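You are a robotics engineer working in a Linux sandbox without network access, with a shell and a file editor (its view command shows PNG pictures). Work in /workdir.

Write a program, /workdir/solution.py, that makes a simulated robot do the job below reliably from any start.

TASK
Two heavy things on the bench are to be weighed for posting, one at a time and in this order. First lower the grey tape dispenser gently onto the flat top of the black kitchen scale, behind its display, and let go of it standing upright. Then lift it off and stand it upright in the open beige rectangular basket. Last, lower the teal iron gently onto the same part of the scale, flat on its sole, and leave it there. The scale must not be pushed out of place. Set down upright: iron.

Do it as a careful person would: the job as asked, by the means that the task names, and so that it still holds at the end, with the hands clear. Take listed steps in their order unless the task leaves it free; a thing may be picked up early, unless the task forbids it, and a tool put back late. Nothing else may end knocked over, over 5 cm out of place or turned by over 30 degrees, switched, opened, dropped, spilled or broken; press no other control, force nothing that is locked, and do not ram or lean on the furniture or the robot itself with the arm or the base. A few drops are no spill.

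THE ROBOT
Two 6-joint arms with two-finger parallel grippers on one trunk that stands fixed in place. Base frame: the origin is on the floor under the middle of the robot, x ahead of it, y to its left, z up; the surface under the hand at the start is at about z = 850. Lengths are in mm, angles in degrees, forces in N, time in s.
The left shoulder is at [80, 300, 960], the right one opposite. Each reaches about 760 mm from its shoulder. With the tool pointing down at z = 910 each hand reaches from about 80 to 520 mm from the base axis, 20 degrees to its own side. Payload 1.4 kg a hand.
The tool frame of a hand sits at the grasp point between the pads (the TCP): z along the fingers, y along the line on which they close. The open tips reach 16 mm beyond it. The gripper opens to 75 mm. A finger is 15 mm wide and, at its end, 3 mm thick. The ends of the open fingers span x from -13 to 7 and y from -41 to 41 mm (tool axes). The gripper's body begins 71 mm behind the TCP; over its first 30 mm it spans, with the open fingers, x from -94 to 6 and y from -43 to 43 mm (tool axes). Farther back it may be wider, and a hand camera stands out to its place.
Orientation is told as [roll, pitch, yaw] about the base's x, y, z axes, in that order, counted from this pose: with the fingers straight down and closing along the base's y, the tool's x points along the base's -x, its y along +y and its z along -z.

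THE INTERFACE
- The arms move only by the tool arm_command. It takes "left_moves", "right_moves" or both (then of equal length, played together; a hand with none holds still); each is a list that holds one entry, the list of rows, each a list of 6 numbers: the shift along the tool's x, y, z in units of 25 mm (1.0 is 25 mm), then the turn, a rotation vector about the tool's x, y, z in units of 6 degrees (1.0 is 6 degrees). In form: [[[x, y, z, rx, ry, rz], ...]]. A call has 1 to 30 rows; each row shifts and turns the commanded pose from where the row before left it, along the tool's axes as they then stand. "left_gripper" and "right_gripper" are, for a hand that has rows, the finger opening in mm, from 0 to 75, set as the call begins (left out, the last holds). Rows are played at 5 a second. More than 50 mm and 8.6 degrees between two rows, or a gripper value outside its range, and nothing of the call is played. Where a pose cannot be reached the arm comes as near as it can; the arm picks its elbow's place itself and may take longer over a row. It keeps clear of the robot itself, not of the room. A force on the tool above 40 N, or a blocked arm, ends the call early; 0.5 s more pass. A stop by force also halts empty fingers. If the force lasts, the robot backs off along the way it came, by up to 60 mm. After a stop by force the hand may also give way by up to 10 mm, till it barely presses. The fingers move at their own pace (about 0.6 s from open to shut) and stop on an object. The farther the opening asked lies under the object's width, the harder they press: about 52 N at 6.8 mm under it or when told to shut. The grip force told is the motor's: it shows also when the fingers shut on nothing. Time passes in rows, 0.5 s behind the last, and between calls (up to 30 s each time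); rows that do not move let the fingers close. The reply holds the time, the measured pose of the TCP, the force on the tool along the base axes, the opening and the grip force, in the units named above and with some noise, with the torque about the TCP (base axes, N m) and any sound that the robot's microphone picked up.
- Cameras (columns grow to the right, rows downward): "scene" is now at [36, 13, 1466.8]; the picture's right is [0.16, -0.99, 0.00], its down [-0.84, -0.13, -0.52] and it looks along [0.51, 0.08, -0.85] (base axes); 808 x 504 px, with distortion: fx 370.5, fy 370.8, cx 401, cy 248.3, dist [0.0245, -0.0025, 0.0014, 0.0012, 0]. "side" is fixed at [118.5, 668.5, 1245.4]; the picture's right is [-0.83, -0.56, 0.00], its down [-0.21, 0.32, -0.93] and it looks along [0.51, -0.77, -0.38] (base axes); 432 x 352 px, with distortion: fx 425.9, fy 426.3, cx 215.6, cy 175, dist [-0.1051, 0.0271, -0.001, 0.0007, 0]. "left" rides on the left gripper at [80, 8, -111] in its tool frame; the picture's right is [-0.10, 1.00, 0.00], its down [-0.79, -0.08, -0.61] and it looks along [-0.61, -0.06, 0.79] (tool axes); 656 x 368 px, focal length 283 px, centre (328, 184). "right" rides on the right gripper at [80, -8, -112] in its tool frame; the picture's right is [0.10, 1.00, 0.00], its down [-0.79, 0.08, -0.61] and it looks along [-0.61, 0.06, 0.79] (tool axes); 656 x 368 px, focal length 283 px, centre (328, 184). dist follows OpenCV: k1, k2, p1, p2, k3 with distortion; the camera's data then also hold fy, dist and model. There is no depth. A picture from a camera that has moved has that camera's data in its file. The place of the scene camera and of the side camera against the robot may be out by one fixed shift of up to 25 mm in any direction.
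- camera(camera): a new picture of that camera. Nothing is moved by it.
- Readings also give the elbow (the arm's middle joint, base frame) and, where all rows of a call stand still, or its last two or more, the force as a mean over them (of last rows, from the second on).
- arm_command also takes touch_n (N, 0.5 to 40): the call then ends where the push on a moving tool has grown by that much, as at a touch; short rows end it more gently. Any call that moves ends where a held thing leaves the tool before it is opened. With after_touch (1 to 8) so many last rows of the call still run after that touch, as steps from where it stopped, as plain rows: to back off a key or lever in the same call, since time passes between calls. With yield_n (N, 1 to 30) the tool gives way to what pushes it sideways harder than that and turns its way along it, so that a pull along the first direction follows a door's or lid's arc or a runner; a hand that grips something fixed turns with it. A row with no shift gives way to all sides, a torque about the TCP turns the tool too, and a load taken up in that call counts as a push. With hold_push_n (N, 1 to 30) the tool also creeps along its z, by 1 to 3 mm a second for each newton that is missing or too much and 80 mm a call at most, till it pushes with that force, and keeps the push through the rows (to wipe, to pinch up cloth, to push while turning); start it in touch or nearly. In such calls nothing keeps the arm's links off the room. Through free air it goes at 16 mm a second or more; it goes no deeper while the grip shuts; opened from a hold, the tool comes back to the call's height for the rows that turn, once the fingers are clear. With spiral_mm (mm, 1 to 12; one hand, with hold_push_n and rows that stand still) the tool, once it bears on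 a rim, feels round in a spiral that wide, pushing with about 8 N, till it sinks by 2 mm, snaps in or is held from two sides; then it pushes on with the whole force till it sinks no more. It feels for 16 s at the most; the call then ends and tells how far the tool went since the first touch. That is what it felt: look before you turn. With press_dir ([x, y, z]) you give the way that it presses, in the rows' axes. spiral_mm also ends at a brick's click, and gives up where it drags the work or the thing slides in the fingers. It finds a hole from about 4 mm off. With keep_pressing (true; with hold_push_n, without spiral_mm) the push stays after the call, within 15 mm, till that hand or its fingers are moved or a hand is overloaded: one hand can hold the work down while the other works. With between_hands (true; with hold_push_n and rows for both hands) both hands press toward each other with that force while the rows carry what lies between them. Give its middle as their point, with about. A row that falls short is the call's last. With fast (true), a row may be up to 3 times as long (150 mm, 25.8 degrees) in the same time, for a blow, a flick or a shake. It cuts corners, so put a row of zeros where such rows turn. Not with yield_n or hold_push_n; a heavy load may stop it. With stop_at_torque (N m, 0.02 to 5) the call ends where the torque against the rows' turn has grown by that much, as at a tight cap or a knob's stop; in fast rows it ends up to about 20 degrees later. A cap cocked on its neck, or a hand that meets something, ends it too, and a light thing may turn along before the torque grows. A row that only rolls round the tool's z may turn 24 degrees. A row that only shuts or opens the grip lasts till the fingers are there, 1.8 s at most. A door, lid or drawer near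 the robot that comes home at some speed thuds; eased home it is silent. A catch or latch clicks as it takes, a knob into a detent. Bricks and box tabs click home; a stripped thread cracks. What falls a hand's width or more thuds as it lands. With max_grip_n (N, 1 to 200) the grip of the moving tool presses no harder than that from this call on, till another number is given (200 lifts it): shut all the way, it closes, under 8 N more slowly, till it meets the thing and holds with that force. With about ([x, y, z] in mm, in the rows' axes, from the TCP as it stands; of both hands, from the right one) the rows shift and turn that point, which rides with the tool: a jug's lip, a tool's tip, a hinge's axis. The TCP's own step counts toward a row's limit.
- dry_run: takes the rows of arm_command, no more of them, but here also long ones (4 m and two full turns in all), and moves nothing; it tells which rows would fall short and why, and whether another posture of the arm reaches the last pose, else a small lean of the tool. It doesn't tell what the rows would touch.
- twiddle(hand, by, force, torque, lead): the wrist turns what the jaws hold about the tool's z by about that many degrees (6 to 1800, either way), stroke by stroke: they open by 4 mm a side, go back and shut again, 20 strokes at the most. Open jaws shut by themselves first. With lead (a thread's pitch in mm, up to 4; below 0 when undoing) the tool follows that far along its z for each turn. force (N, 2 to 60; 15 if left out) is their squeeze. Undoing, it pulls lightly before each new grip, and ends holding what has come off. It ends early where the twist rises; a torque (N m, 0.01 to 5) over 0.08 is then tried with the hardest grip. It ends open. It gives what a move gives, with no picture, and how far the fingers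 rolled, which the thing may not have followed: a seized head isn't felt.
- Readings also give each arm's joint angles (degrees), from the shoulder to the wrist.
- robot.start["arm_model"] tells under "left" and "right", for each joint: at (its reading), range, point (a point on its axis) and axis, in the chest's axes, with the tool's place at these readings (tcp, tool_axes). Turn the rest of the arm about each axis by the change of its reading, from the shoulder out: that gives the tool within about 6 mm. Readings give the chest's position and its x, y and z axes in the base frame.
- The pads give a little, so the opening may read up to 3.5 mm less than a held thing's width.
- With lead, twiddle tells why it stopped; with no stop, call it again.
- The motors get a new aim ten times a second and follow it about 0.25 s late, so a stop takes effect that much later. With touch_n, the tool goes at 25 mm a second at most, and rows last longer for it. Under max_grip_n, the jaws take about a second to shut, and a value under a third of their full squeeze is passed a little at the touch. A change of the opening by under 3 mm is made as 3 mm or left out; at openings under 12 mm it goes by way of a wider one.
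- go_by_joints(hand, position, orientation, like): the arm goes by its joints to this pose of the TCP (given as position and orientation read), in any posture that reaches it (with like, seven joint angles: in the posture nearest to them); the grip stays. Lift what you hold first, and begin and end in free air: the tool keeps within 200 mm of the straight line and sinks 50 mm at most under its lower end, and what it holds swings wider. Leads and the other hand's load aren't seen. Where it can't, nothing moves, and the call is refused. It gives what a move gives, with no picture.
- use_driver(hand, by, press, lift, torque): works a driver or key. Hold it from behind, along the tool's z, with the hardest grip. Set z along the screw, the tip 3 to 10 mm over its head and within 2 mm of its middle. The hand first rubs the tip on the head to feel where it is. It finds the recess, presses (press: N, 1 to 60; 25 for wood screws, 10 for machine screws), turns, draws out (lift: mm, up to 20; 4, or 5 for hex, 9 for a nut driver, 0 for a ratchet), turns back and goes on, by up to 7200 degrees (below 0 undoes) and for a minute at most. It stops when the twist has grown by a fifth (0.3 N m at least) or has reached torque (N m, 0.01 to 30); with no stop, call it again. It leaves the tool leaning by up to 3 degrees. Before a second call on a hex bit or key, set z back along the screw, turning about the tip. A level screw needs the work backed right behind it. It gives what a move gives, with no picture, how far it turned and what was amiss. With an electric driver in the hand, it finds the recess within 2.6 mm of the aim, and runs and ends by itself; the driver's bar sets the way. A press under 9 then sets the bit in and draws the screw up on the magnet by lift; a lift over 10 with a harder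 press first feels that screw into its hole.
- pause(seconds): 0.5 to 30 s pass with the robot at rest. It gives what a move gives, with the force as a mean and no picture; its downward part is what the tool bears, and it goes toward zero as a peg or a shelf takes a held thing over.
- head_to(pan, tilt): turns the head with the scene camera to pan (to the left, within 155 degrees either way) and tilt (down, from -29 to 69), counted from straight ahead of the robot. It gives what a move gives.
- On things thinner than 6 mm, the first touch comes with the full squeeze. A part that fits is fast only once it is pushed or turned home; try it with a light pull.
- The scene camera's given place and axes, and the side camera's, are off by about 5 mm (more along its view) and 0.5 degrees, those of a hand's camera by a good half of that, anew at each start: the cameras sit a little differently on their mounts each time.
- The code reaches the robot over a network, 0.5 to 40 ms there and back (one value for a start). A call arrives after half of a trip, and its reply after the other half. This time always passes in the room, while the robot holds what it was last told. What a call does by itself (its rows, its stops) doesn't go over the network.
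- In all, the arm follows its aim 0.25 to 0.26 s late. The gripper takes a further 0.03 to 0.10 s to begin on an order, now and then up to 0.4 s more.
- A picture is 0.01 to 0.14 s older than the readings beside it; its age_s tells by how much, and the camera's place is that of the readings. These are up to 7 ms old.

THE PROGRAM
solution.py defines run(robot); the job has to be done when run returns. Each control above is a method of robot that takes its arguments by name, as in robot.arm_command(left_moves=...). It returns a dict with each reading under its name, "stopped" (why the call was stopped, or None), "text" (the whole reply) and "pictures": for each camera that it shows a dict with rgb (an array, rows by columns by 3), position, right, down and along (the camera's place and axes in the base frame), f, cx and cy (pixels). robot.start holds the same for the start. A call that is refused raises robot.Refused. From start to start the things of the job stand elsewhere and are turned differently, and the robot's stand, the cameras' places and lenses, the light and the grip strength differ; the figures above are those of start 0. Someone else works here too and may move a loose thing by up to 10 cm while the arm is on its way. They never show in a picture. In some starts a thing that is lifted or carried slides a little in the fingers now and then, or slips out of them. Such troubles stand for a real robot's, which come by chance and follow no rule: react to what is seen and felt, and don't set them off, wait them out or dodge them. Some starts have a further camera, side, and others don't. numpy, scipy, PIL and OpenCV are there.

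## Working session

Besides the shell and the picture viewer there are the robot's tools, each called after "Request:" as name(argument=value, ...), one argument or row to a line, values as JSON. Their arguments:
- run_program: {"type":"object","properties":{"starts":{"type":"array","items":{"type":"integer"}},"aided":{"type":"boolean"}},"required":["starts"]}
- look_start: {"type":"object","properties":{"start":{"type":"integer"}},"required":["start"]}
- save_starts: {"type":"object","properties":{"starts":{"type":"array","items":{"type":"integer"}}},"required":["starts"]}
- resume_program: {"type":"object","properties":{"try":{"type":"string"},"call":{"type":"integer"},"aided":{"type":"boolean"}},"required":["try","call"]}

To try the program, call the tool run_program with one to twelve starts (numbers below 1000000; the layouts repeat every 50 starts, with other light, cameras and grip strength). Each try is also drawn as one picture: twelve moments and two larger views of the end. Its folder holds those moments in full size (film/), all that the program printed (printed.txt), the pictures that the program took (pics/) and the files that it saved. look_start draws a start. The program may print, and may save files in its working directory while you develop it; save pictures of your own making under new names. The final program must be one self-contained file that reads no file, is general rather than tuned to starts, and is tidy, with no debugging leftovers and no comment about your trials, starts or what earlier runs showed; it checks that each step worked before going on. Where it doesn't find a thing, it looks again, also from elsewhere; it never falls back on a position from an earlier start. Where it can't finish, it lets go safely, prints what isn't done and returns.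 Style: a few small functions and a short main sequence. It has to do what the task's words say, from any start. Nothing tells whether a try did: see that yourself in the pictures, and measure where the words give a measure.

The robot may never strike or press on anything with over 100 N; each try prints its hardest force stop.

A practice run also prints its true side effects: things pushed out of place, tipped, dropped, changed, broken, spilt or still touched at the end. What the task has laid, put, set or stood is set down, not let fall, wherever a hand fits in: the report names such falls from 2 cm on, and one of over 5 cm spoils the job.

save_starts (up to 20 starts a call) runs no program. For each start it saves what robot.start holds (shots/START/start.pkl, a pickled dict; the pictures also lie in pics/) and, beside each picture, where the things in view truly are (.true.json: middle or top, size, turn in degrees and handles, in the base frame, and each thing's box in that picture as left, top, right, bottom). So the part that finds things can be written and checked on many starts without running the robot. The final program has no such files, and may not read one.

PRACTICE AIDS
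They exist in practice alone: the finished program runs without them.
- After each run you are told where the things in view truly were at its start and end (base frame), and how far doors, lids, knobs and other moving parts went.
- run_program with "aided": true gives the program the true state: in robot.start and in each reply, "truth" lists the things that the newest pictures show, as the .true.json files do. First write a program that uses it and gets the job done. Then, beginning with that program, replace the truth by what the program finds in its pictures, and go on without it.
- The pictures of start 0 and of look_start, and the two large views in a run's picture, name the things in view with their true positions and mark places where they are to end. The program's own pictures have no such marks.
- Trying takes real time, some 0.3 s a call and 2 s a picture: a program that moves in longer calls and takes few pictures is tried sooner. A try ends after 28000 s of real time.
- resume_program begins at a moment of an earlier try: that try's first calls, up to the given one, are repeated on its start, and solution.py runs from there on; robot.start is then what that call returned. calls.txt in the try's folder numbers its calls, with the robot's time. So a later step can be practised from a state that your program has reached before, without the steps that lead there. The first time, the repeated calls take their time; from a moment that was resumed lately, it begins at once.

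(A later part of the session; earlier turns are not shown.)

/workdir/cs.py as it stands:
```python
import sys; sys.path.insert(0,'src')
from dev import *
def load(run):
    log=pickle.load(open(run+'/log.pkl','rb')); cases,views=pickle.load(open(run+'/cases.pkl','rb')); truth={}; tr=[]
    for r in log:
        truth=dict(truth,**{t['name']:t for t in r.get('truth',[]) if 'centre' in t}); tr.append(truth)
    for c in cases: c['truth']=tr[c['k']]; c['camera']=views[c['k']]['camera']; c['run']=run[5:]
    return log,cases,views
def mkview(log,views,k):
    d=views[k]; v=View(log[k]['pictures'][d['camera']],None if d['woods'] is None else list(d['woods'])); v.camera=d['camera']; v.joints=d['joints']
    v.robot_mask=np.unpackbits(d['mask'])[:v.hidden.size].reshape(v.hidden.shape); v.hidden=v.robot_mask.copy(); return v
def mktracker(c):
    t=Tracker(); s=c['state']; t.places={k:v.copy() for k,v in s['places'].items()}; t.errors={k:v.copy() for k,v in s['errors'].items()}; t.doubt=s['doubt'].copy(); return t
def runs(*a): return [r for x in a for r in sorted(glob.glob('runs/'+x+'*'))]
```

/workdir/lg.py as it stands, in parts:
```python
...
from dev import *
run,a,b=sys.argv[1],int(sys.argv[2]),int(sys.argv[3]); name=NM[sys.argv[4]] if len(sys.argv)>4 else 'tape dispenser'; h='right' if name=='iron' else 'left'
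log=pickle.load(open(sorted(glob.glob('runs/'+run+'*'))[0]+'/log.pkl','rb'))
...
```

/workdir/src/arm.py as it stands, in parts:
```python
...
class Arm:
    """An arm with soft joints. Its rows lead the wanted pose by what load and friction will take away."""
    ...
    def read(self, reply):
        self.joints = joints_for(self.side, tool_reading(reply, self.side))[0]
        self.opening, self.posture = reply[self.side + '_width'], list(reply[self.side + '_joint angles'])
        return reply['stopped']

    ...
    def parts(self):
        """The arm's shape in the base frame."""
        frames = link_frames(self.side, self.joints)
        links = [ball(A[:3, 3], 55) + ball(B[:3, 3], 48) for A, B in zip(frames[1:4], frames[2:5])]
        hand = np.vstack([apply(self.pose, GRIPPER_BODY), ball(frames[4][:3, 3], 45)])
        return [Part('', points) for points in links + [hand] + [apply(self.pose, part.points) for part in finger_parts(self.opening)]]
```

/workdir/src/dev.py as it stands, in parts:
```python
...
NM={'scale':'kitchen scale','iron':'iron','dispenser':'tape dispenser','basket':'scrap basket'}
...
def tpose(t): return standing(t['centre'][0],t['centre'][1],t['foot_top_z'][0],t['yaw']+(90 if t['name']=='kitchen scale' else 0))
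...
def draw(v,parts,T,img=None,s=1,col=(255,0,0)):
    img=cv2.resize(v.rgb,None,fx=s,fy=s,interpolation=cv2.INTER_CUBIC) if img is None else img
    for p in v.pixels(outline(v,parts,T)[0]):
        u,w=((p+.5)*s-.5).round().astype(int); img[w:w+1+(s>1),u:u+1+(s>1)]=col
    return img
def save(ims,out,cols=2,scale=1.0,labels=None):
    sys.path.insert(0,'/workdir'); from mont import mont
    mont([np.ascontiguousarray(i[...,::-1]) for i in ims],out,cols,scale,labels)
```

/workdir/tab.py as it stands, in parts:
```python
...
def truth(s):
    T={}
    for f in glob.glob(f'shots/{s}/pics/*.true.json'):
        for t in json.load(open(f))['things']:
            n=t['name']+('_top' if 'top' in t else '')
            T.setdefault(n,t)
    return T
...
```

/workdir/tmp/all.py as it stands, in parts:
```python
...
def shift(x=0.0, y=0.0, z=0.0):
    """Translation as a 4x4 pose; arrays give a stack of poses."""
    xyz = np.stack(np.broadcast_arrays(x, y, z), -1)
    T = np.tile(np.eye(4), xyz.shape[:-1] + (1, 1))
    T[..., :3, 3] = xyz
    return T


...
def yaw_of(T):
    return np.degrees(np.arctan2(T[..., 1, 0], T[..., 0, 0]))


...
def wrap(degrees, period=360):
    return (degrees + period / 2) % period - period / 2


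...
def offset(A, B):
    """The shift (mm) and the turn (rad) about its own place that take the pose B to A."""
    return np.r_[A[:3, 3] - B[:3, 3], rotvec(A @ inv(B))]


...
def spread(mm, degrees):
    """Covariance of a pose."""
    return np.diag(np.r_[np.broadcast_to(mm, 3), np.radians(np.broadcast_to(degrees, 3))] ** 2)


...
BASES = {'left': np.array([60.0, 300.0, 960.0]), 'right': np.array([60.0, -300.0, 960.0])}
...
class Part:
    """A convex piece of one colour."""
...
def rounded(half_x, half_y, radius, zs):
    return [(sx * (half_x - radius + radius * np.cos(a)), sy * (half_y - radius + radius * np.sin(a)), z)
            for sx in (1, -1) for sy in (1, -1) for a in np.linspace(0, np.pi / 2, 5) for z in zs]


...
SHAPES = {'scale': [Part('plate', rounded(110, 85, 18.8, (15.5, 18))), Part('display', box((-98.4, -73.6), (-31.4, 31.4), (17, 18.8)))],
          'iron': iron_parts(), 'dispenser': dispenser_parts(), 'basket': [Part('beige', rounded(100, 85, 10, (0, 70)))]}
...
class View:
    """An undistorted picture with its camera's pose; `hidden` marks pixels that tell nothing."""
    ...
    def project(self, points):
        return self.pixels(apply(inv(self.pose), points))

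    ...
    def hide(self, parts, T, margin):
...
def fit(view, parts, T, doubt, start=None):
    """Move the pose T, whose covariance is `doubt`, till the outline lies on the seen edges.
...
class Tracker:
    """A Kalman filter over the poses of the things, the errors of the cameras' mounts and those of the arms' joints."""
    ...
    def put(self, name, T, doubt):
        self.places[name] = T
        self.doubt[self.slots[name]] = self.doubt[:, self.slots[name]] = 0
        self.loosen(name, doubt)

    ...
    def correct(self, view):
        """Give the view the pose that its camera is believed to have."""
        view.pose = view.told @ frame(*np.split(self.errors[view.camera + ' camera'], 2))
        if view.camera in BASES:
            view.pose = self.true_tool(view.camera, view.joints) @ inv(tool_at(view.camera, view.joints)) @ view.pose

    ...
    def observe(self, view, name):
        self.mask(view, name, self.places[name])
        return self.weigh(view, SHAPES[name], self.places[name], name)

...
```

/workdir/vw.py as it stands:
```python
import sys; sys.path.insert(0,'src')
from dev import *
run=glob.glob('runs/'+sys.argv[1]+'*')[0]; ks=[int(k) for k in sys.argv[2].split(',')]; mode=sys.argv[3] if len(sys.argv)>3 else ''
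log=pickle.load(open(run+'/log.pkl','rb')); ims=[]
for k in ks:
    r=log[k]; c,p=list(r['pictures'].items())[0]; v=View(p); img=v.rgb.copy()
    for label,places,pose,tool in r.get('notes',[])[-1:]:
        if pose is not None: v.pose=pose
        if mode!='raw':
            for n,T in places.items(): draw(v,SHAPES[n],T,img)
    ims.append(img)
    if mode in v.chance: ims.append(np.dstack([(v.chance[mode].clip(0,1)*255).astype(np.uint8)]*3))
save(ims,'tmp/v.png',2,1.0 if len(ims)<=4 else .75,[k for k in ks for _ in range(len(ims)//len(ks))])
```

View /workdir/tmp/v.png

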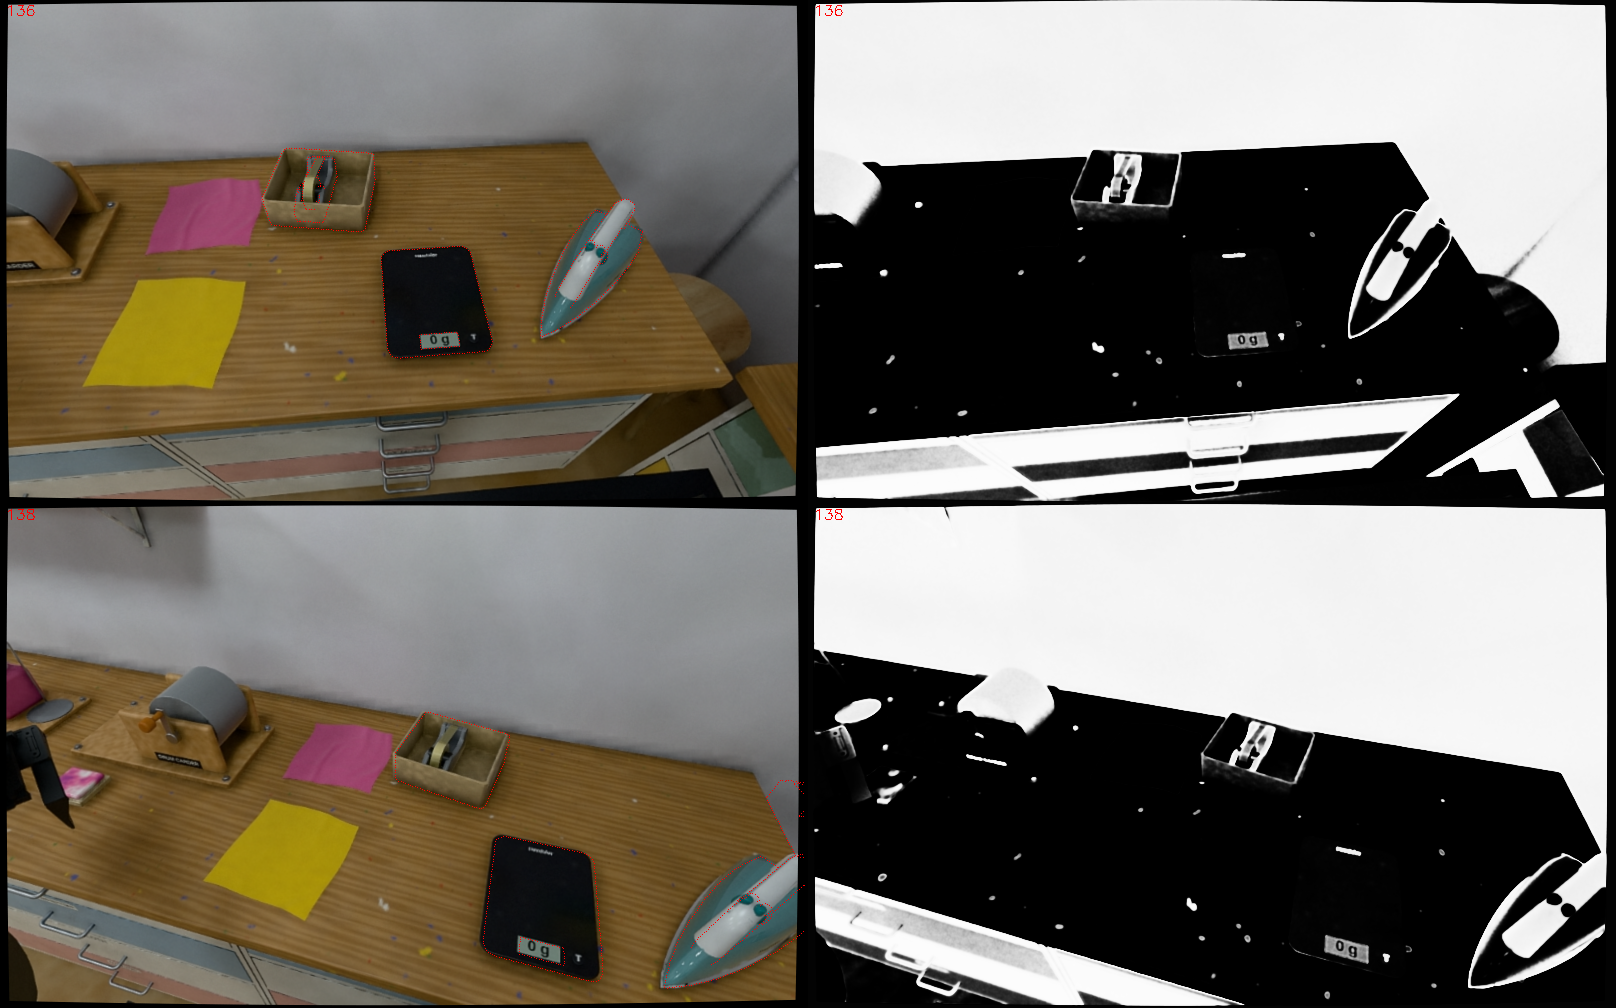

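```bash
cd /workdir && grep -n -v -E "relaxed|borne" runs/038_start67/out.txt | sed -n '20,48p' | sed -E 's/\|sc\[[^|]*//; s/ +/ /g; s/\[ /[/g; s/dispenser/D/g; s/ x ?[0-9.]+ d\[[^]]*\]//; s/\. / /g; s/\.\]/]/g' | cut -c1-150; grep -E "PLAN|above|  in  | in  |survey|Trouble" runs/038_start67/out.txt | sed -E 's/ +/ /g; s/\[ /[/g; s/dispenser/D/g' | tail -42 | cut -c1-120; cat lg.py
```

```text
23: 48 119.5 examine D m0.58 n196 |di[1 -8 0]-0 z868 t0
24: 50 123.7 examine D m0.67 n288 |di[1 -8 0]-0 z868 t0
25: 55 135.0 held D m0.41 n279 w19 grip[35.5 -0.5 63.8] rot[-0.1 0.7 -0.4] seen sc0.6 ir0.6 |di[1 -8 2]0 z868 t0
26: 64 141.7 held D m0.45 n275 w19 grip[35.5 -0.2 64 ] rot[-0.3 0.2 0.5] seen sc0.8 ir0.6 |di[1 -7 2]-0 z892 t0
27: 80 155.0 over off[-0.1 -1 -0.6] [0 0.3 -0.4]
28: 81 155.0 held D m0.45 n276 w19 grip[36 -0.3 63.8] rot[0.2 0.8 -0 ] seen ba0.5 |di[9 0 17]1 z928 t11
29: 85 158.7 above off[-0.4 -1 0.4] [-0.2 -0.1 -0.3]
30: 96 167.0 in off[3.2 -0.5 16.1] [-0.6 -2.6 0.4]
31:104 172.3 held D m0.43 n281 w19 grip[36.7 -0.4 63.6] rot[0.2 0.7 -0 ] seen ba0.5 |di[8 -2 17]0 z923 t11
32:108 175.9 above off[-0.1 1.5 -0.1] [0.1 0.1 0.1]
33:119 184.2 in off[3 -0.4 15.2] [-0.4 -2.3 0.2]
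34:127 189.5 held D m0.44 n284 w19 grip[36.8 -0.4 63.6] rot[0 0.2 0 ] seen ba0.5 |di[8 -2 17]0 z923 t12
35:132 193.8 above off[-0.2 -0.8 0.5] [-0.1 -0.2 -0.1]
36:143 202.1 in off[3.1 -0.6 14.9] [-0.4 -2.5 0.3]
37:151 207.4 held D m0.43 n289 w19 grip[36.9 -0.4 63.5] rot[0 0 0] seen ba0.4 |di[8 -2 18]0 z922 t12
38:Trouble: the D does not go into the basket.
39:152 207.4 held D m0.44 n289 w19 grip[36.9 -0.4 63.5] rot[-0 0.1 0 ] seen ba0.4 |di[9 -2 18]0 z923 t12
40:160 214.2 held D m0.47 n288 w19 grip[36.9 -0.4 63.5] rot[0 -0.1 -0 ] seen ba0.6 |di[5 -2 9]1 z934 t5
41:176 227.5 over off[-0 -0.2 -1.3] [0.1 0.1 0.2]
42:177 227.5 held D m0.47 n289 w19 grip[36.9 -0.3 63.4] rot[-0.1 -0.1 0.1] seen sc0.8 ir0.6 |di[0 -9 4]0 z891 t2
43:182 231.9 near off[-0 0.4 -0.5] [0 0.1 0 ]
44:189 237.1 touch off[0.6 -1.1 2.3] [-0.5 -0.5 -0.1]
47:200 265.1 survey |ba[15 -6 0]0 |ir[5 -12 0]-0 |di[2 -8 0]-1
48:202 273.9 examine basket m0.55 n118 |ba[14 -5 0]1 z850 t0
49:204 276.2 examine basket m0.52 n155 |ba[14 -4 0]1 z850 t0
50:PLAN left D ['basket'] 0.87 [34 0 67] 66 spot [8 0] -90
51:206 281.0 examine D m0.59 n188 |di[1 -7 0]-0 z868 t0
52:208 285.1 examine D m0.64 n268 |di[1 -8 0]-1 z868 t0
53:213 296.5 held D m0.39 n269 w19 grip[35.1 -0.4 64 ] rot[-0.5 -1.1 0.4] seen sc0.7 ir0.6 |di[0 -9 2]-1 z868 t0
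Trouble: the D is not where it was.
 17 45.5 survey |sc[4 -9 0]-0 |ba[24 -5 0]-1 |ir[12 -17 0]-0 |di[8 -2 1]1
PLAN left D ['scale', 'basket'] 0.9 [16. 0. 27.] 47 spot [18. 0.] 120
 42 103.7 survey |sc[0 -8 0]-0 |ba[22 -6 0]-1 |ir[4 -13 0]-0 |di[3 -8 0]0
PLAN left D ['basket'] 0.87 [34. 0. 67.] 66 spot [-4. 0.] -90
 85 158.7 above off[-0.4 -1. 0.4] [-0.2 -0.1 -0.3]
 96 167.0 in off[3.2 -0.5 16.1] [-0.6 -2.6 0.4]
108 175.9 above off[-0.1 1.5 -0.1] [0.1 0.1 0.1]
119 184.2 in off[3. -0.4 15.2] [-0.4 -2.3 0.2]
132 193.8 above off[-0.2 -0.8 0.5] [-0.1 -0.2 -0.1]
143 202.1 in off[3.1 -0.6 14.9] [-0.4 -2.5 0.3]
Trouble: the D does not go into the basket.
200 265.1 survey |sc[0 -8 0]0 |ba[15 -6 0]0 |ir[5 -12 0]-0 |di[2 -8 0]-1
PLAN left D ['basket'] 0.87 [34. 0. 67.] 66 spot [8. 0.] -90
245 321.7 above off[-1.2 -0.7 1. ] [-0. 0.1 0.2]
256 330.0 in off[4. 0. 18.] [-0.6 -2.6 0.4]
266 337.5 above off[-0.2 -1.2 -0.2] [0.2 -0.3 0.1]
277 345.8 in off[3.3 -0.5 15.9] [-0.4 -2.5 0.5]
288 353.9 above off[-0. -0.3 -0.9] [-0.2 0.1 0.1]
298 361.5 in off[3. 0.3 15.3] [-0.2 -2.3 0.3]
Trouble: the D does not go into the basket.
350 418.3 survey |sc[-1 -8 0]0 |ba[13 -4 0]0 |ir[4 -12 0]-0 |di[1 -8 0]0
PLAN left D ['basket'] 0.86 [34. 0. 67.] 66 spot [-16. 0.] -90
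392 472.3 above off[0.3 0.5 0.3] [0.1 -0.2 0.1]
403 480.7 in off[3.6 -0.6 16.2] [-0.4 -2.4 0.4]
414 488.8 above off[-0.6 0.1 -0.3] [-0.1 0.1 0. ]
425 497.1 in off[3.5 -1. 14.2] [-0.3 -2.3 0.4]
436 505.3 above off[0.9 -0.2 1.1] [-0.3 -0.5 0.1]
447 513.6 in off[3.2 0.1 12.4] [-0.4 -2. 0.5]
Trouble: the D does not go into the basket.
502 572.5 survey |sc[-1 -8 0]0 |ba[9 -4 0]1 |ir[4 -13 0]-0 |di[1 -8 0]0
PLAN left D ['basket'] 0.86 [34. 0. 67.] 66 spot [-12. 0.] -90
546 627.2 above off[-0.4 -0.8 -2.3] [0.1 0.4 0. ]
556 634.8 in off[2.9 0.1 13.6] [-0.4 -1.9 0.2]
568 643.6 above off[-1.2 2.3 -3.2] [0.1 0.7 0.2]
578 651.2 in off[2.3 -0.9 12.6] [-0.6 -2.2 0.2]
590 660.1 above off[-0. 1.8 -2.5] [-0. 0.3 -0.1]
600 667.7 in off[-0.3 -0.2 -0.7] [-0.2 -0.1 -0.1]
619 696.6 survey |sc[-1 -8 0]0 |ba[5 -5 -1]1 |ir[5 -13 0]-0 |di[3 -2 0]1
PLAN right iron ['scale'] 0.1 [13.3 -1. 120.6] 41 spot [18. -0.] 85
682 768.8 survey |sc[2 -6 0]0 |ba[6 -2 -1]1 |ir[1 -5 0]-1 |di[3 0 0]1
684 773.4 survey |sc[2 -6 0]0 |ba[6 -2 -1]1 |ir[1 -5 0]-1 |di[3 0 0]1
import sys; sys.path.insert(0,'src')
from dev import *
run,a,b=sys.argv[1],int(sys.argv[2]),int(sys.argv[3]); name=NM[sys.argv[4]] if len(sys.argv)>4 else 'tape dispenser'; h='right' if name=='iron' else 'left'
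log=pickle.load(open(sorted(glob.glob('runs/'+run+'*'))[0]+'/log.pkl','rb'))
for k in range(a,b+1):
    r=log[k]; t=[t for t in r.get('truth',[]) if t['name']==name and 'centre' in t]; c=r['call']
    o=f"{k:3d} {c[0][:6]} "+(f"rows{len(c[1][h+'_moves'][0]):3d}" if h+'_moves' in c[1] else '       ')
    if 't' in r: o+=f" t{r['t']:6.1f} {r[h+'_position']} {r[h+'_orientation']} w{r[h+'_width']} g{r[h+'_gripper_force']} Fz{r[h+'_ft_force'][2]}"
    if t: t=t[0]; o+=f" | {[int(x) for x in t['centre']]} y{t['yaw']:.0f} t{t['tilt']} z{t['foot_top_z'][0]:.0f}"
    print(o,'STOP' if r.get('stopped') else '')
```

```bash
cd /workdir && export OMP_NUM_THREADS=1 OPENBLAS_NUM_THREADS=1 && cat > q5.py <<'EOF'
# belief against truth, of the dispenser in the basket's frame: q5.py RUN a b
from cs import *
log=pickle.load(open(runs(sys.argv[1])[0]+'/log.pkl','rb')); truth={}
for k,r in enumerate(log):
    truth.update({t['name']:t for t in r.get('truth',[]) if 'centre' in t})
    if int(sys.argv[2])<=k<=int(sys.argv[3]):
        for label,places,pose,tool in r.get('notes',[]):
            if label.split()[0] in ('survey','examine','held'):
                b,d=truth[NM['basket']],truth[NM['dispenser']]; P=places['dispenser']@shift(z=36)
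                print(k,label[:12],'true ba',b['centre'][:2],b['yaw'],'di',d['centre'],d['yaw'],d['tilt'],'| bel ba',places['basket'][:3,3],'di',P[:3,3],'rel err',(P-places['basket'])[:3,3]-np.array(d['centre'])+b['centre']-[0,0,35])
EOF
python3 q5.py 038_start67 0 130; python3 vw.py 038_start67 42,44,46,81
```

```text
8 survey true ba [753.0, 114.0] 92.0 di [455.0, 143.0, 886.0] -177.0 0 | bel ba [770.9 113.4 850. ] di [456.1 147.4 886. ] rel err [-16.7   4.9  -0. ]
10 examine disp true ba [753.0, 114.0] 92.0 di [512.0, 122.0, 886.0] -179.0 0 | bel ba [775.9 110.  850. ] di [519.8 118.  887.1] rel err [-15.    0.    1.1]
17 survey true ba [753.0, 114.0] 92.0 di [512.0, 122.0, 886.0] -179.0 0 | bel ba [777.5 108.8 850. ] di [519.4 119.  887.1] rel err [-17.1   2.2   1.1]
19 examine disp true ba [753.0, 114.0] 92.0 di [512.0, 122.0, 886.0] -179.0 0 | bel ba [776.4 108.1 850. ] di [517.9 118.1 887.1] rel err [-17.5   1.9   1.1]
21 examine disp true ba [753.0, 114.0] 92.0 di [512.0, 122.0, 886.0] -179.0 0 | bel ba [775.7 108.5 850. ] di [516.9 118.4 887.1] rel err [-17.8   1.9   1.1]
25 held dispens true ba [753.0, 114.0] 92.0 di [512.0, 122.0, 886.0] -179.0 0 | bel ba [775.9 108.5 850. ] di [515.  118.5 887.2] rel err [-19.9   2.    1.3]
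28 held dispens true ba [753.0, 114.0] 92.0 di [511.0, 122.0, 931.0] -179.0 0 | bel ba [775.9 108.4 850. ] di [514.2 119.3 934.1] rel err [-19.6   2.9   3.1]
30 held dispens true ba [753.0, 114.0] 92.0 di [532.0, -98.0, 932.0] 121.0 1 | bel ba [774.6 108.9 850. ] di [ 533.6 -107.1  934. ] rel err [-20.  -4.   2.]
42 survey true ba [753.0, 114.0] 92.0 di [527.0, -101.0, 904.0] 119.0 0 | bel ba [774.6 108.4 849.9] di [ 529.7 -109.   904. ] rel err [-18.9  -2.4   0.1]
44 examine bask true ba [753.0, 114.0] 92.0 di [527.0, -101.0, 904.0] 119.0 0 | bel ba [774.1 109.  849.9] di [ 529.8 -109.4  904. ] rel err [-18.3  -3.3   0.1]
46 examine bask true ba [753.0, 114.0] 92.0 di [527.0, -101.0, 904.0] 119.0 0 | bel ba [774.1 109.4 849.9] di [ 529.7 -109.4  904. ] rel err [-18.4  -3.8   0.1]
48 examine disp true ba [753.0, 114.0] 92.0 di [527.0, -101.0, 904.0] 119.0 0 | bel ba [773.9 110.3 849.9] di [ 528.2 -109.   904. ] rel err [-19.8  -4.3   0.1]
50 examine disp true ba [753.0, 114.0] 92.0 di [527.0, -101.0, 904.0] 119.0 0 | bel ba [770.8 108.6 849.9] di [ 528.  -109.1  904. ] rel err [-16.8  -2.7   0.2]
55 held dispens true ba [753.0, 114.0] 92.0 di [527.0, -101.0, 904.0] 119.0 0 | bel ba [770.6 108.6 849.8] di [ 528.3 -109.7  905.8] rel err [-16.2  -3.3   2. ]
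64 held dispens true ba [753.0, 114.0] 92.0 di [525.0, -101.0, 928.0] 119.0 0 | bel ba [770.5 108.6 849.8] di [ 526.5 -108.3  930.2] rel err [-16.   -1.9   2.3]
81 held dispens true ba [753.0, 114.0] 92.0 di [769.0, 111.0, 978.0] -179.0 11 | bel ba [770.5 108.7 849.8] di [771.9 110.4 980.5] rel err [-14.6   4.7   2.7]
104 held dispens true ba [754.0, 114.0] 92.0 di [770.0, 115.0, 973.0] -178.0 11 | bel ba [770.4 108.6 849.8] di [772.1 112.5 975.4] rel err [-14.3   2.9   2.6]
127 held dispens true ba [754.0, 115.0] 92.0 di [769.0, 115.0, 974.0] -178.0 12 | bel ba [770.4 108.6 849.8] di [771.4 112.8 975.9] rel err [-13.9   4.2   2. ]
```

View /workdir/tmp/v.png

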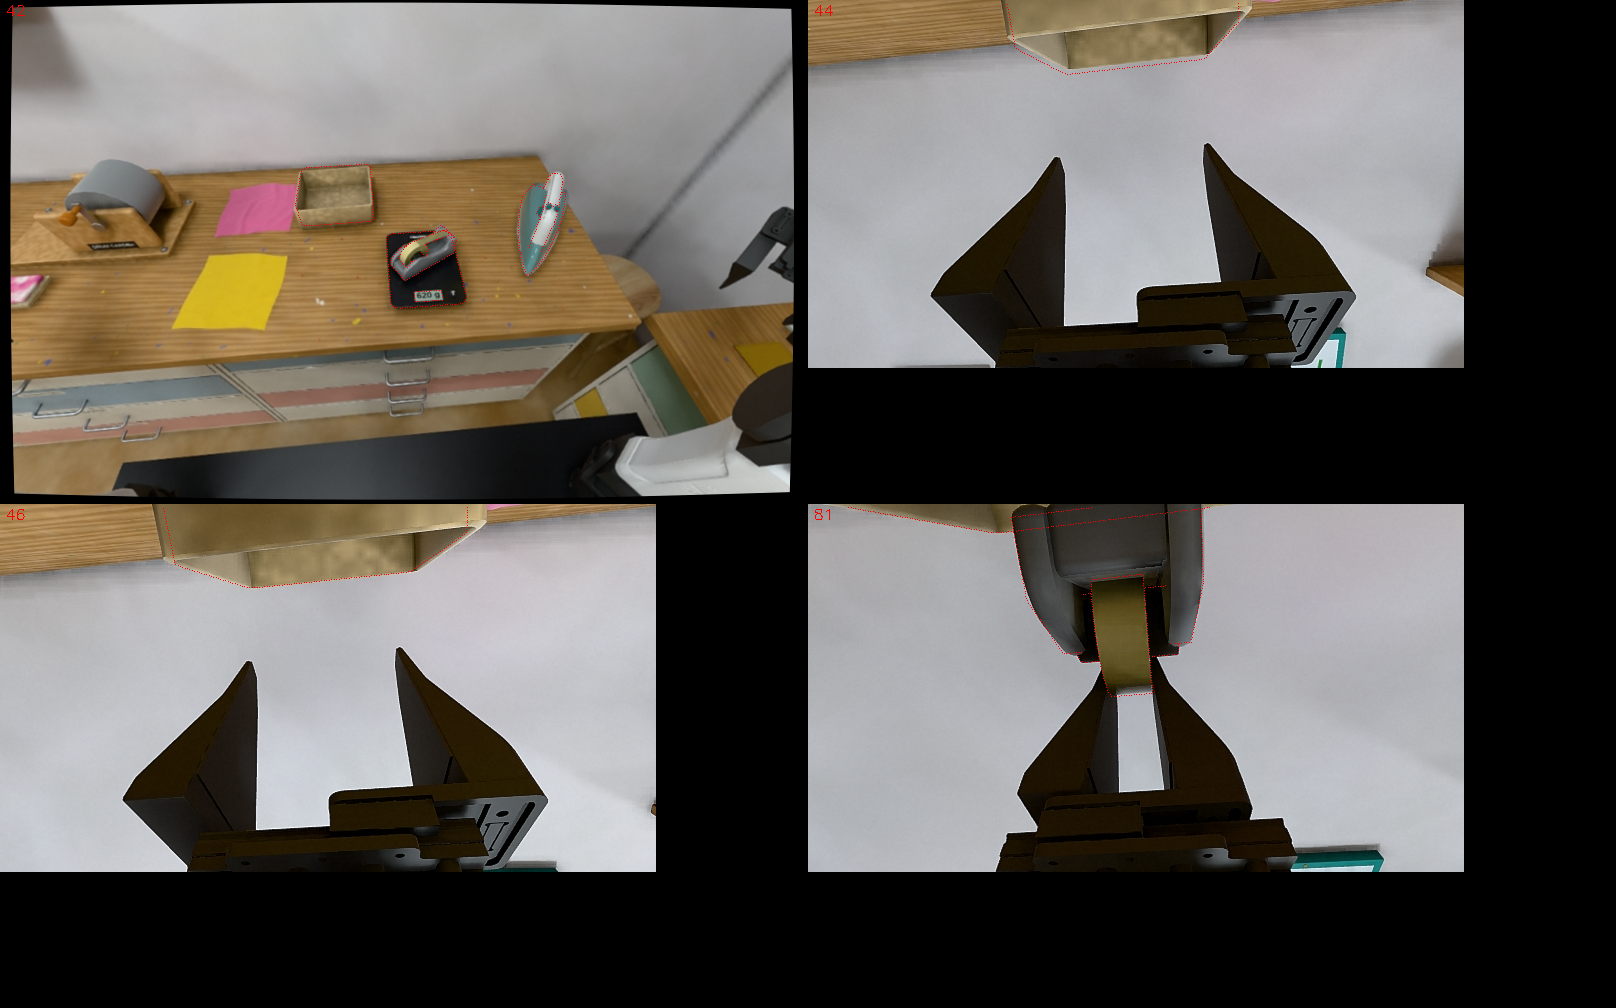

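```bash
cd /workdir && export OMP_NUM_THREADS=1 OPENBLAS_NUM_THREADS=1 && cat > q6.py <<'EOF'
# error of the basket's believed place, against the scale at the first survey and against the held dispenser over it
from cs import *
for run in runs(*sys.argv[1:]):
    log=pickle.load(open(run+'/log.pkl','rb')); truth={}; o=run[5:]; over=False
    for k,r in enumerate(log):
        truth.update({t['name']:t for t in r.get('truth',[]) if 'centre' in t})
        for label,places,pose,tool in r.get('notes',[]):
            if 'dispenser' not in places: continue
            b,d,s=(truth[NM[n]] for n in ('basket','dispenser','scale')); P=places['dispenser']@shift(z=36)
            if k==8: o+=f" ba{b['centre'][:2]} y{b['yaw']:4.0f} first{(places['basket']-places['scale'])[:2,3]-np.array(b['centre'][:2])+s['centre'][:2]} {wrap(yaw_of(places['basket'])-b['yaw'],180):.1f}"
            if label.startswith('held disp') and np.hypot(*(np.array(d['centre'])-b['centre'])[:2])<70 and not over:
                over=True; o+=f" over{-((P-places['basket'])[:3,3]-np.array(d['centre'])+b['centre']-[0,0,35])} {wrap(yaw_of(places['basket'])-b['yaw']-yaw_of(P)+d['yaw'],180):.1f}"
    print(o)
EOF
python3 q6.py 033 037 038; ls shots | tr '\n' ' '; cat mont.py
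```

```text
033_start1 ba[794.0, 89.0] y  15 first[1. 1.] -0.2 over[ 0.7 -3.5 -3. ] -0.6
033_start12 ba[712.0, -31.0] y -62 first[7.8 1.9] 0.1 over[-2.2 -2.1 -3. ] -0.4
0 1 10 11 12 13 14 15 16 17 18 19 2 3 4 5 6 7 8 9 import sys, cv2, numpy as np
def mont(files, out, cols=2, scale=1.0, labels=None):
    ims=[]
    for i,f in enumerate(files):
        im=cv2.imread(f) if isinstance(f,str) else f.copy()
        if im is None: continue
        im=cv2.resize(im,None,fx=scale,fy=scale,interpolation=cv2.INTER_AREA if scale<1 else cv2.INTER_CUBIC)
        lab=labels[i] if labels else (f[-40:] if isinstance(f,str) else '')
        cv2.putText(im,str(lab),(5,15),0,0.5,(0,0,255),1)
        ims.append(im)
    h=max(i.shape[0] for i in ims); w=max(i.shape[1] for i in ims)
    rows=(len(ims)+cols-1)//cols
    M=np.zeros((rows*h,cols*w,3),np.uint8)
    for k,im in enumerate(ims):
        M[k//cols*h:k//cols*h+im.shape[0],k%cols*w:k%cols*w+im.shape[1]]=im
    cv2.imwrite(out,M)
if __name__=='__main__':
    mont(sys.argv[4:],sys.argv[1],int(sys.argv[2]),float(sys.argv[3]))Traceback (most recent call last):
  File "/workdir/q6.py", line 9, in <module>
    b,d,s=(truth[NM[n]] for n in ('basket','dispenser','scale')); P=places['dispenser']@shift(z=36)
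    ^^^^^
  File "/workdir/q6.py", line 9, in <genexpr>
    b,d,s=(truth[NM[n]] for n in ('basket','dispenser','scale')); P=places['dispenser']@shift(z=36)
           ~~~~~^^^^^^^
KeyError: 'scrap basket'
```

```bash
cd /workdir && export OMP_NUM_THREADS=1 OPENBLAS_NUM_THREADS=1 && sed -i "s/if 'dispenser' not in places: continue/if 'dispenser' not in places or NM['basket'] not in truth: continue/" q6.py && python3 q6.py 037 038; python3 - <<'EOF'
import pickle
log=pickle.load(open('/workdir/runs/038_start67/log.pkl','rb'))
for t in log[8]['truth']:
    if 'basket' in t['name'] or 'dispenser' in t['name']: print(t)
EOF
```

```text
037_start50 ba[715.0, 171.0] y-174 first[13.3  5.3] -2.5 over[-0.5 -2.  -1.6] -2.7
037_start52 over[-1.  -1.  -1.4] -2.7
037_start54 ba[717.0, 124.0] y-148 first[4.8 4.8] 0.3 over[ 0.8 -1.2 -1.6] 0.1
037_start55 ba[675.0, 92.0] y -88 first[3.9 7.3] 1.1 over[-0.7  0.6  0.9] -0.0
037_start56 ba[769.0, 171.0] y 105 first[-1.1  1.3] -0.3 over[-2.4 -1.1 -0.8] 0.5
037_start58 ba[710.0, 120.0] y 113 first[6.2 4. ] -0.8 over[-3.2 -0.2 -4. ] -0.3
037_start59 ba[727.0, 112.0] y 166 first[11.9  8.9] 0.2 over[-0.2 -2.9 -1.8] -1.0
037_start60 ba[685.0, 78.0] y  -2 first[14.5  3.6] 0.3 over[ 7.9 -7.3 -0.7] -1.7
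038_start53 ba[687.0, 166.0] y -13 first[9.7 3.4] 1.8 over[ 2.5 -3.3  0.2] -1.2
038_start57 ba[758.0, 173.0] y-135 first[8.9 1.6] 0.7 over[-3.9 -1.5 -7.6] 0.7
038_start61 ba[683.0, 185.0] y-180 first[8.5 3.1] -2.0 over[  1.3   3.2 -10.3] -0.5
038_start63 ba[731.0, 204.0] y 170 first[7.6 1.9] 0.8 over[ 1.1 -0.1 -3.1] 0.6
038_start64 ba[686.0, 43.0] y 175 first[11.9  8.7] 0.9 over[ 6.3 -4.7  1.3] 0.1
038_start65 ba[735.0, 95.0] y  81 first[7.7 4.3] -4.1 over[-0.  -0.2 -1.5] -1.1
038_start67 ba[753.0, 114.0] y  92 first[20.4  1.7] -0.8 over[14.6 -4.7 -2.7] -0.4
038_start68 ba[743.0, 53.0] y -53 first[9.2 7. ] 1.2 over[-2.6 -2.6 -0.9] -0.1
038_start69 ba[714.0, 159.0] y  -2 first[14.6  5.7] -2.8 over[ 0.2 -3.6 -2.5] -2.1
{'name': 'tape dispenser', 'centre': [455.0, 143.0, 886.0], 'size': [150.0, 58.0, 72.0], 'yaw': -177.0, 'tilt': 0, 'foot_top_z': [850.0, 922.0]}
{'name': 'scrap basket', 'top': [753.0, 114.0, 856.0], 'size': [188.0, 158.0], 'yaw': 92.0}
```

```bash
cd /workdir && export OMP_NUM_THREADS=1 OPENBLAS_NUM_THREADS=1 && cat > q7.py <<'EOF'
# zoom on the basket at the first survey: the fitted outline (red), and the true one with the camera fitted to the other things (blue)
from cs import *
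ims=[]
for run in runs(*sys.argv[1:]):
    log,cases,views=load(run); v=mkview(log,views,8); truth=[c for c in cases if c['k']==8][0]['truth']
    t=Tracker()
    for n in ('scale','iron','dispenser'): t.put(n,tpose(truth[NM[n]]),spread(.4,.3))
    for _ in range(2):
        for n in ('scale','iron','dispenser'): t.observe(v,n)
    t.correct(v); v.hidden[:]=0; B=tpose(truth[NM['basket']]); s=5
    img=draw(v,SHAPES['basket'],B,None,s,(0,0,255))
    img=draw(v,[Part('x',rounded(94,79,4,(69.9,70)))],B,img,s,(0,0,255))
    F=fit(v,SHAPES['basket'],B,spread((8,8,.1),(.1,.1,4)))[0]; print(run,offset(F,B)[:3])
    img=draw(v,SHAPES['basket'],F,img,s)
    c=(v.project([B[:3,3]+[0,0,35]])[0]*s).astype(int); ims.append(img[max(0,c[1]-250):c[1]+250,max(0,c[0]-350):c[0]+350])
save(ims,'tmp/v.png',2,1.0)
EOF
python3 q7.py 038_start67 037_start60 038_start65 038_start69
```

```text
runs/038_start67 [8.7 0.8 0. ]
runs/037_start60 [ 5.3 -1.   0. ]
runs/038_start65 [5.  2.2 0. ]
runs/038_start69 [ 2.3 -0.2  0. ]
```

View /workdir/tmp/v.png

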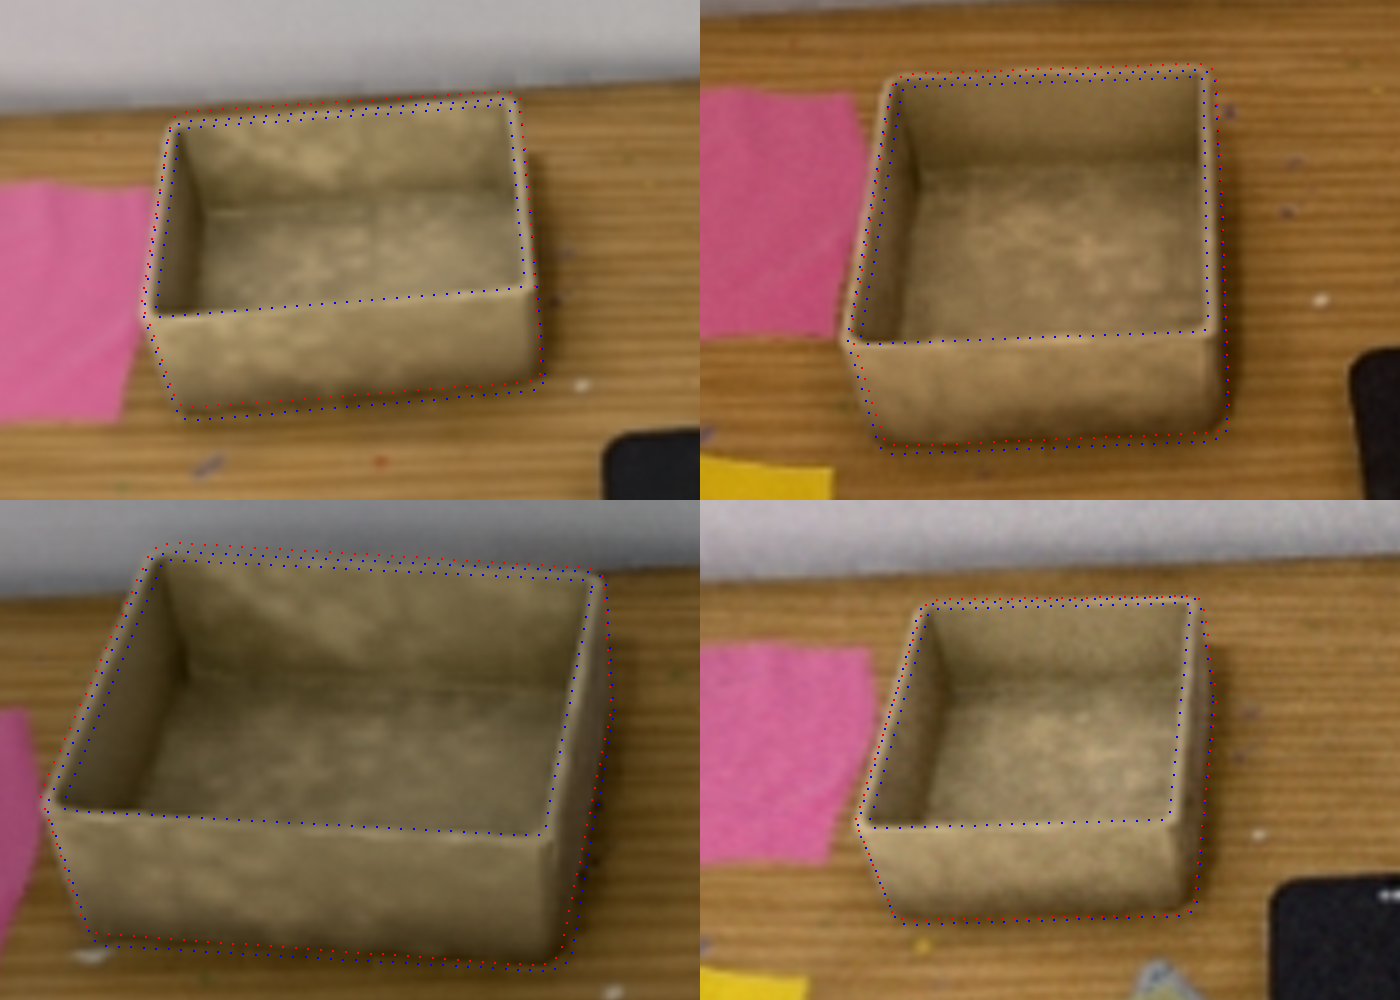

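Request:
save_starts(
  starts=[100,101,102,103,104,105,106,107,108,109,110,111,112,113,114,115,116,117,118,119],
)

```text
shots/100: start.pkl, pics/000_scene.true.json, pics/000_right.true.json, pics/000_left.true.json, pics/000_side.true.json
shots/101: start.pkl, pics/000_scene.true.json, pics/000_right.true.json, pics/000_left.true.json, pics/000_side.true.json
shots/102: start.pkl, pics/000_scene.true.json, pics/000_right.true.json, pics/000_left.true.json, pics/000_side.true.json
shots/103: start.pkl, pics/000_scene.true.json, pics/000_right.true.json, pics/000_left.true.json, pics/000_side.true.json
shots/104: start.pkl, pics/000_scene.true.json, pics/000_right.true.json, pics/000_left.true.json, pics/000_side.true.json
shots/105: start.pkl, pics/000_scene.true.json, pics/000_right.true.json, pics/000_left.true.json, pics/000_side.true.json
shots/106: start.pkl, pics/000_scene.true.json, pics/000_right.true.json, pics/000_left.true.json, pics/000_side.true.json
shots/107: start.pkl, pics/000_scene.true.json, pics/000_right.true.json, pics/000_left.true.json, pics/000_side.true.json
shots/108: start.pkl, pics/000_scene.true.json, pics/000_right.true.json, pics/000_left.true.json, pics/000_side.true.json
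shots/109: start.pkl, pics/000_scene.true.json, pics/000_right.true.json, pics/000_left.true.json, pics/000_side.true.json
shots/110: start.pkl, pics/000_scene.true.json, pics/000_right.true.json, pics/000_left.true.json, pics/000_side.true.json
shots/111: start.pkl, pics/000_scene.true.json, pics/000_right.true.json, pics/000_left.true.json, pics/000_side.true.json
shots/112: start.pkl, pics/000_scene.true.json, pics/000_right.true.json, pics/000_left.true.json, pics/000_side.true.json
shots/113: start.pkl, pics/000_scene.true.json, pics/000_right.true.json, pics/000_left.true.json, pics/000_side.true.json
shots/114: start.pkl, pics/000_scene.true.json, pics/000_right.true.json, pics/000_left.true.json, pics/000_side.true.json
shots/115: start.pkl, pics/000_scene.true.json, pics/000_right.true.json, pics/000_left.true.json, pics/000_side.true.json
shots/116: start.pkl, pics/000_scene.true.json, pics/000_right.true.json, pics/000_left.true.json, pics/000_side.true.json
shots/117: start.pkl, pics/000_scene.true.json, pics/000_right.true.json, pics/000_left.true.json, pics/000_side.true.json
shots/118: start.pkl, pics/000_scene.true.json, pics/000_right.true.json, pics/000_left.true.json, pics/000_side.true.json
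shots/119: start.pkl, pics/000_scene.true.json, pics/000_right.true.json, pics/000_left.true.json, pics/000_side.true.json
```

```bash
cd /workdir && ls shots/0 shots/0/pics; python3 - <<'EOF'
import pickle,glob,json
s=pickle.load(open('/workdir/shots/0/start.pkl','rb')); print(s.keys())
f=glob.glob('/workdir/shots/0/pics/*scene*.true.json')[0]; j=json.load(open(f)); print(type(j), str(j)[:700])
import os
for r in sorted(glob.glob('/workdir/runs/0[12]*'))+sorted(glob.glob('/workdir/runs/03[0-6]*')):
    if os.path.exists(r+'/log.pkl'): print(r[14:],os.path.getsize(r+'/log.pkl')>>20,end='; ')
EOF
```

```text
shots/0:
pics
start.pkl

shots/0/pics:
000_left.json
000_left.png
000_left.true.json
000_right.json
000_right.png
000_right.true.json
000_scene.json
000_scene.png
000_scene.true.json
000_side.json
000_side.png
000_side.true.json
dict_keys(['stopped', 'text', 't', 'left_position', 'left_orientation', 'left_ft_force', 'left_moment', 'left_width', 'left_gripper_force', 'left_joint angles', 'left_elbow', 'right_position', 'right_orientation', 'right_ft_force', 'right_moment', 'right_width', 'right_gripper_force', 'right_joint angles', 'right_elbow', 'chest position', 'chest axes', 'head pan, tilt', 'pictures', 'arm_model'])
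<class 'dict'> {'time_s': 0.0, 'things': [{'name': 'tape dispenser', 'centre': [423.0, 173.0, 886.0], 'size': [150.0, 58.0, 72.0], 'yaw': 81.0, 'tilt': 0, 'foot_top_z': [850.0, 922.0], 'box': [304, 204, 386, 255]}, {'name': 'kitchen scale pan', 'top': [528.0, -50.0, 868.0], 'size': [146.0, 140.0], 'yaw': -90.0}, {'name': 'scrap basket', 'top': [715.0, 171.0, 856.0], 'size': [188.0, 158.0], 'yaw': -174.0}, {'name': 'iron', 'centre': [642.0, -385.0, 926.0], 'size': [280.0, 115.0, 151.0], 'yaw': 78.0, 'tilt': 0, 'foot_top_z': [850.0, 1001.0], 'handles': [[644.0, -375.0, 979.0]], 'box': [554, 117, 700, 204]}, {'name': 'felt square', 'centre': [492.0, 388.0, 851.0], 'corners': [[381.0, 302.0, 851.0], [578.0, 28
010_start11 21; 010_start17 21; 011_start11 3; 011_start17 16; 012_start11 6; 013_start10 12; 013_start13 12; 013_start15 12; 013_start3 12; 013_start5 12; 013_start8 12; 014_start16 4; 014_start3 4; 014_start55 4; 014_start62 4; 014_start68 4; 014_start7 4; 015_start3 33; 016_start16 29; 016_start55 33; 016_start62 31; 016_start68 32; 017_start10 35; 018_start8 19; 019_start19 7; 020_start0 41; 020_start3 74; 020_start58 27; 021_start8 0; 022_start8 0; 023_start3 0; 024_start3 0; 025_start11 20; 025_start12 63; 025_start3 19; 025_start7 24; 026_start12 0; 027_start1 20; 027_start12 42; 027_start15 30; 027_start16 28; 028_start12 0; 029_start1 26; 029_start12 30; 029_start15 36; 029_start16 34; 030_start1 0; 031_start1 0; 032_start12 0; 033_start1 20; 033_start12 25; 033_start16 23; 034_start2 4; 035_start2 4; 036_start2 4; 
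```

```bash
cd /workdir && export OMP_NUM_THREADS=1 OPENBLAS_NUM_THREADS=1 && cat > mkset.py <<'EOF'
# scene pictures with truth and a camera pose fitted to it -> tmp/sc.pkl
from cs import *
from arm import Arm
from multiprocessing import Pool
class R: pass
def full(things):
    T={t['name']:t for t in things if 'centre' in t}
    for t in things:
        if t['name']=='scrap basket' and 'top' in t: T.setdefault(t['name'],dict(t,centre=t['top'],foot_top_z=[850],tilt=0))
        if t['name']=='kitchen scale pan': T.setdefault('kitchen scale',dict(name='kitchen scale',centre=[t['top'][0]-18,t['top'][1],859],foot_top_z=[850],yaw=t['yaw'],tilt=0))
    return T
def entry(tag,pic,truth,reply,start):
    v=View(pic); v.camera='scene'; t=Tracker(); r=R(); r.start=start
    for s in BASES:
        a=Arm(r,s,t); a.read(reply); v.hide(a.parts(),np.eye(4),5)
    v.robot_mask=v.hidden.copy()
    if not all(NM[n] in truth for n in NM) or truth[NM['dispenser']].get('tilt',0)>3: return None
    P={n:tpose(truth[NM[n]]) for n in NM}
    for n in NM: t.put(n,P[n],spread(.4,.3))
    for _ in range(2): m=[t.observe(v,n) for n in ('scale','iron','dispenser')]
    t.correct(v)
    return dict(tag=tag,pic=pic,places=P,mask=np.packbits(v.robot_mask),pose=v.pose,m=m,errors=t.errors)
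def job(src):
    out=[]
    if src.startswith('shots'):
        s=pickle.load(open(src+'/start.pkl','rb')); out.append(entry(src,s['pictures']['scene'],full(json.load(open(src+'/pics/000_scene.true.json'))['things']),s,s))
    else:
        try: log=pickle.load(open(src+'/log.pkl','rb'))
        except Exception: return []
        truth={}; last=None; seen=set()
        for k,r in enumerate(log):
            truth=dict(truth,**full(r.get('truth',[])))
            if 'left_position' in r: last=r
            if k and 'scene' in r.get('pictures',{}) and r.get('notes') and NM['dispenser'] in truth and NM['iron'] in truth and r['notes'][0][0]=='survey':
                key=(tuple(np.round(np.array(truth[NM['dispenser']]['centre'])/40)),tuple(np.round(np.array(truth[NM['iron']]['centre'])/40)),tuple(np.round(np.array(r['pictures']['scene']['along'])*5)))
                if key not in seen: seen.add(key); out.append(entry(f'{src[5:]}:{k}',r['pictures']['scene'],truth,last,log[0]))
    return [o for o in out if o]
if __name__=='__main__':
    with Pool(2) as P: E=[e for o in P.map(job,sorted(glob.glob('shots/*'))+runs(*sys.argv[1:]),1) for e in o]
    pickle.dump(E,open('tmp/sc.pkl','wb')); print(len(E),sum(not e['m'][0] for e in E),[e['tag'] for e in E if not e['m'][0]])
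EOF
time python3 mkset.py 020 025 027 029 033 037 038
```

```text
209 0 []
real	1m20.933s
user	2m22.337s
sys	0m5.961s
```

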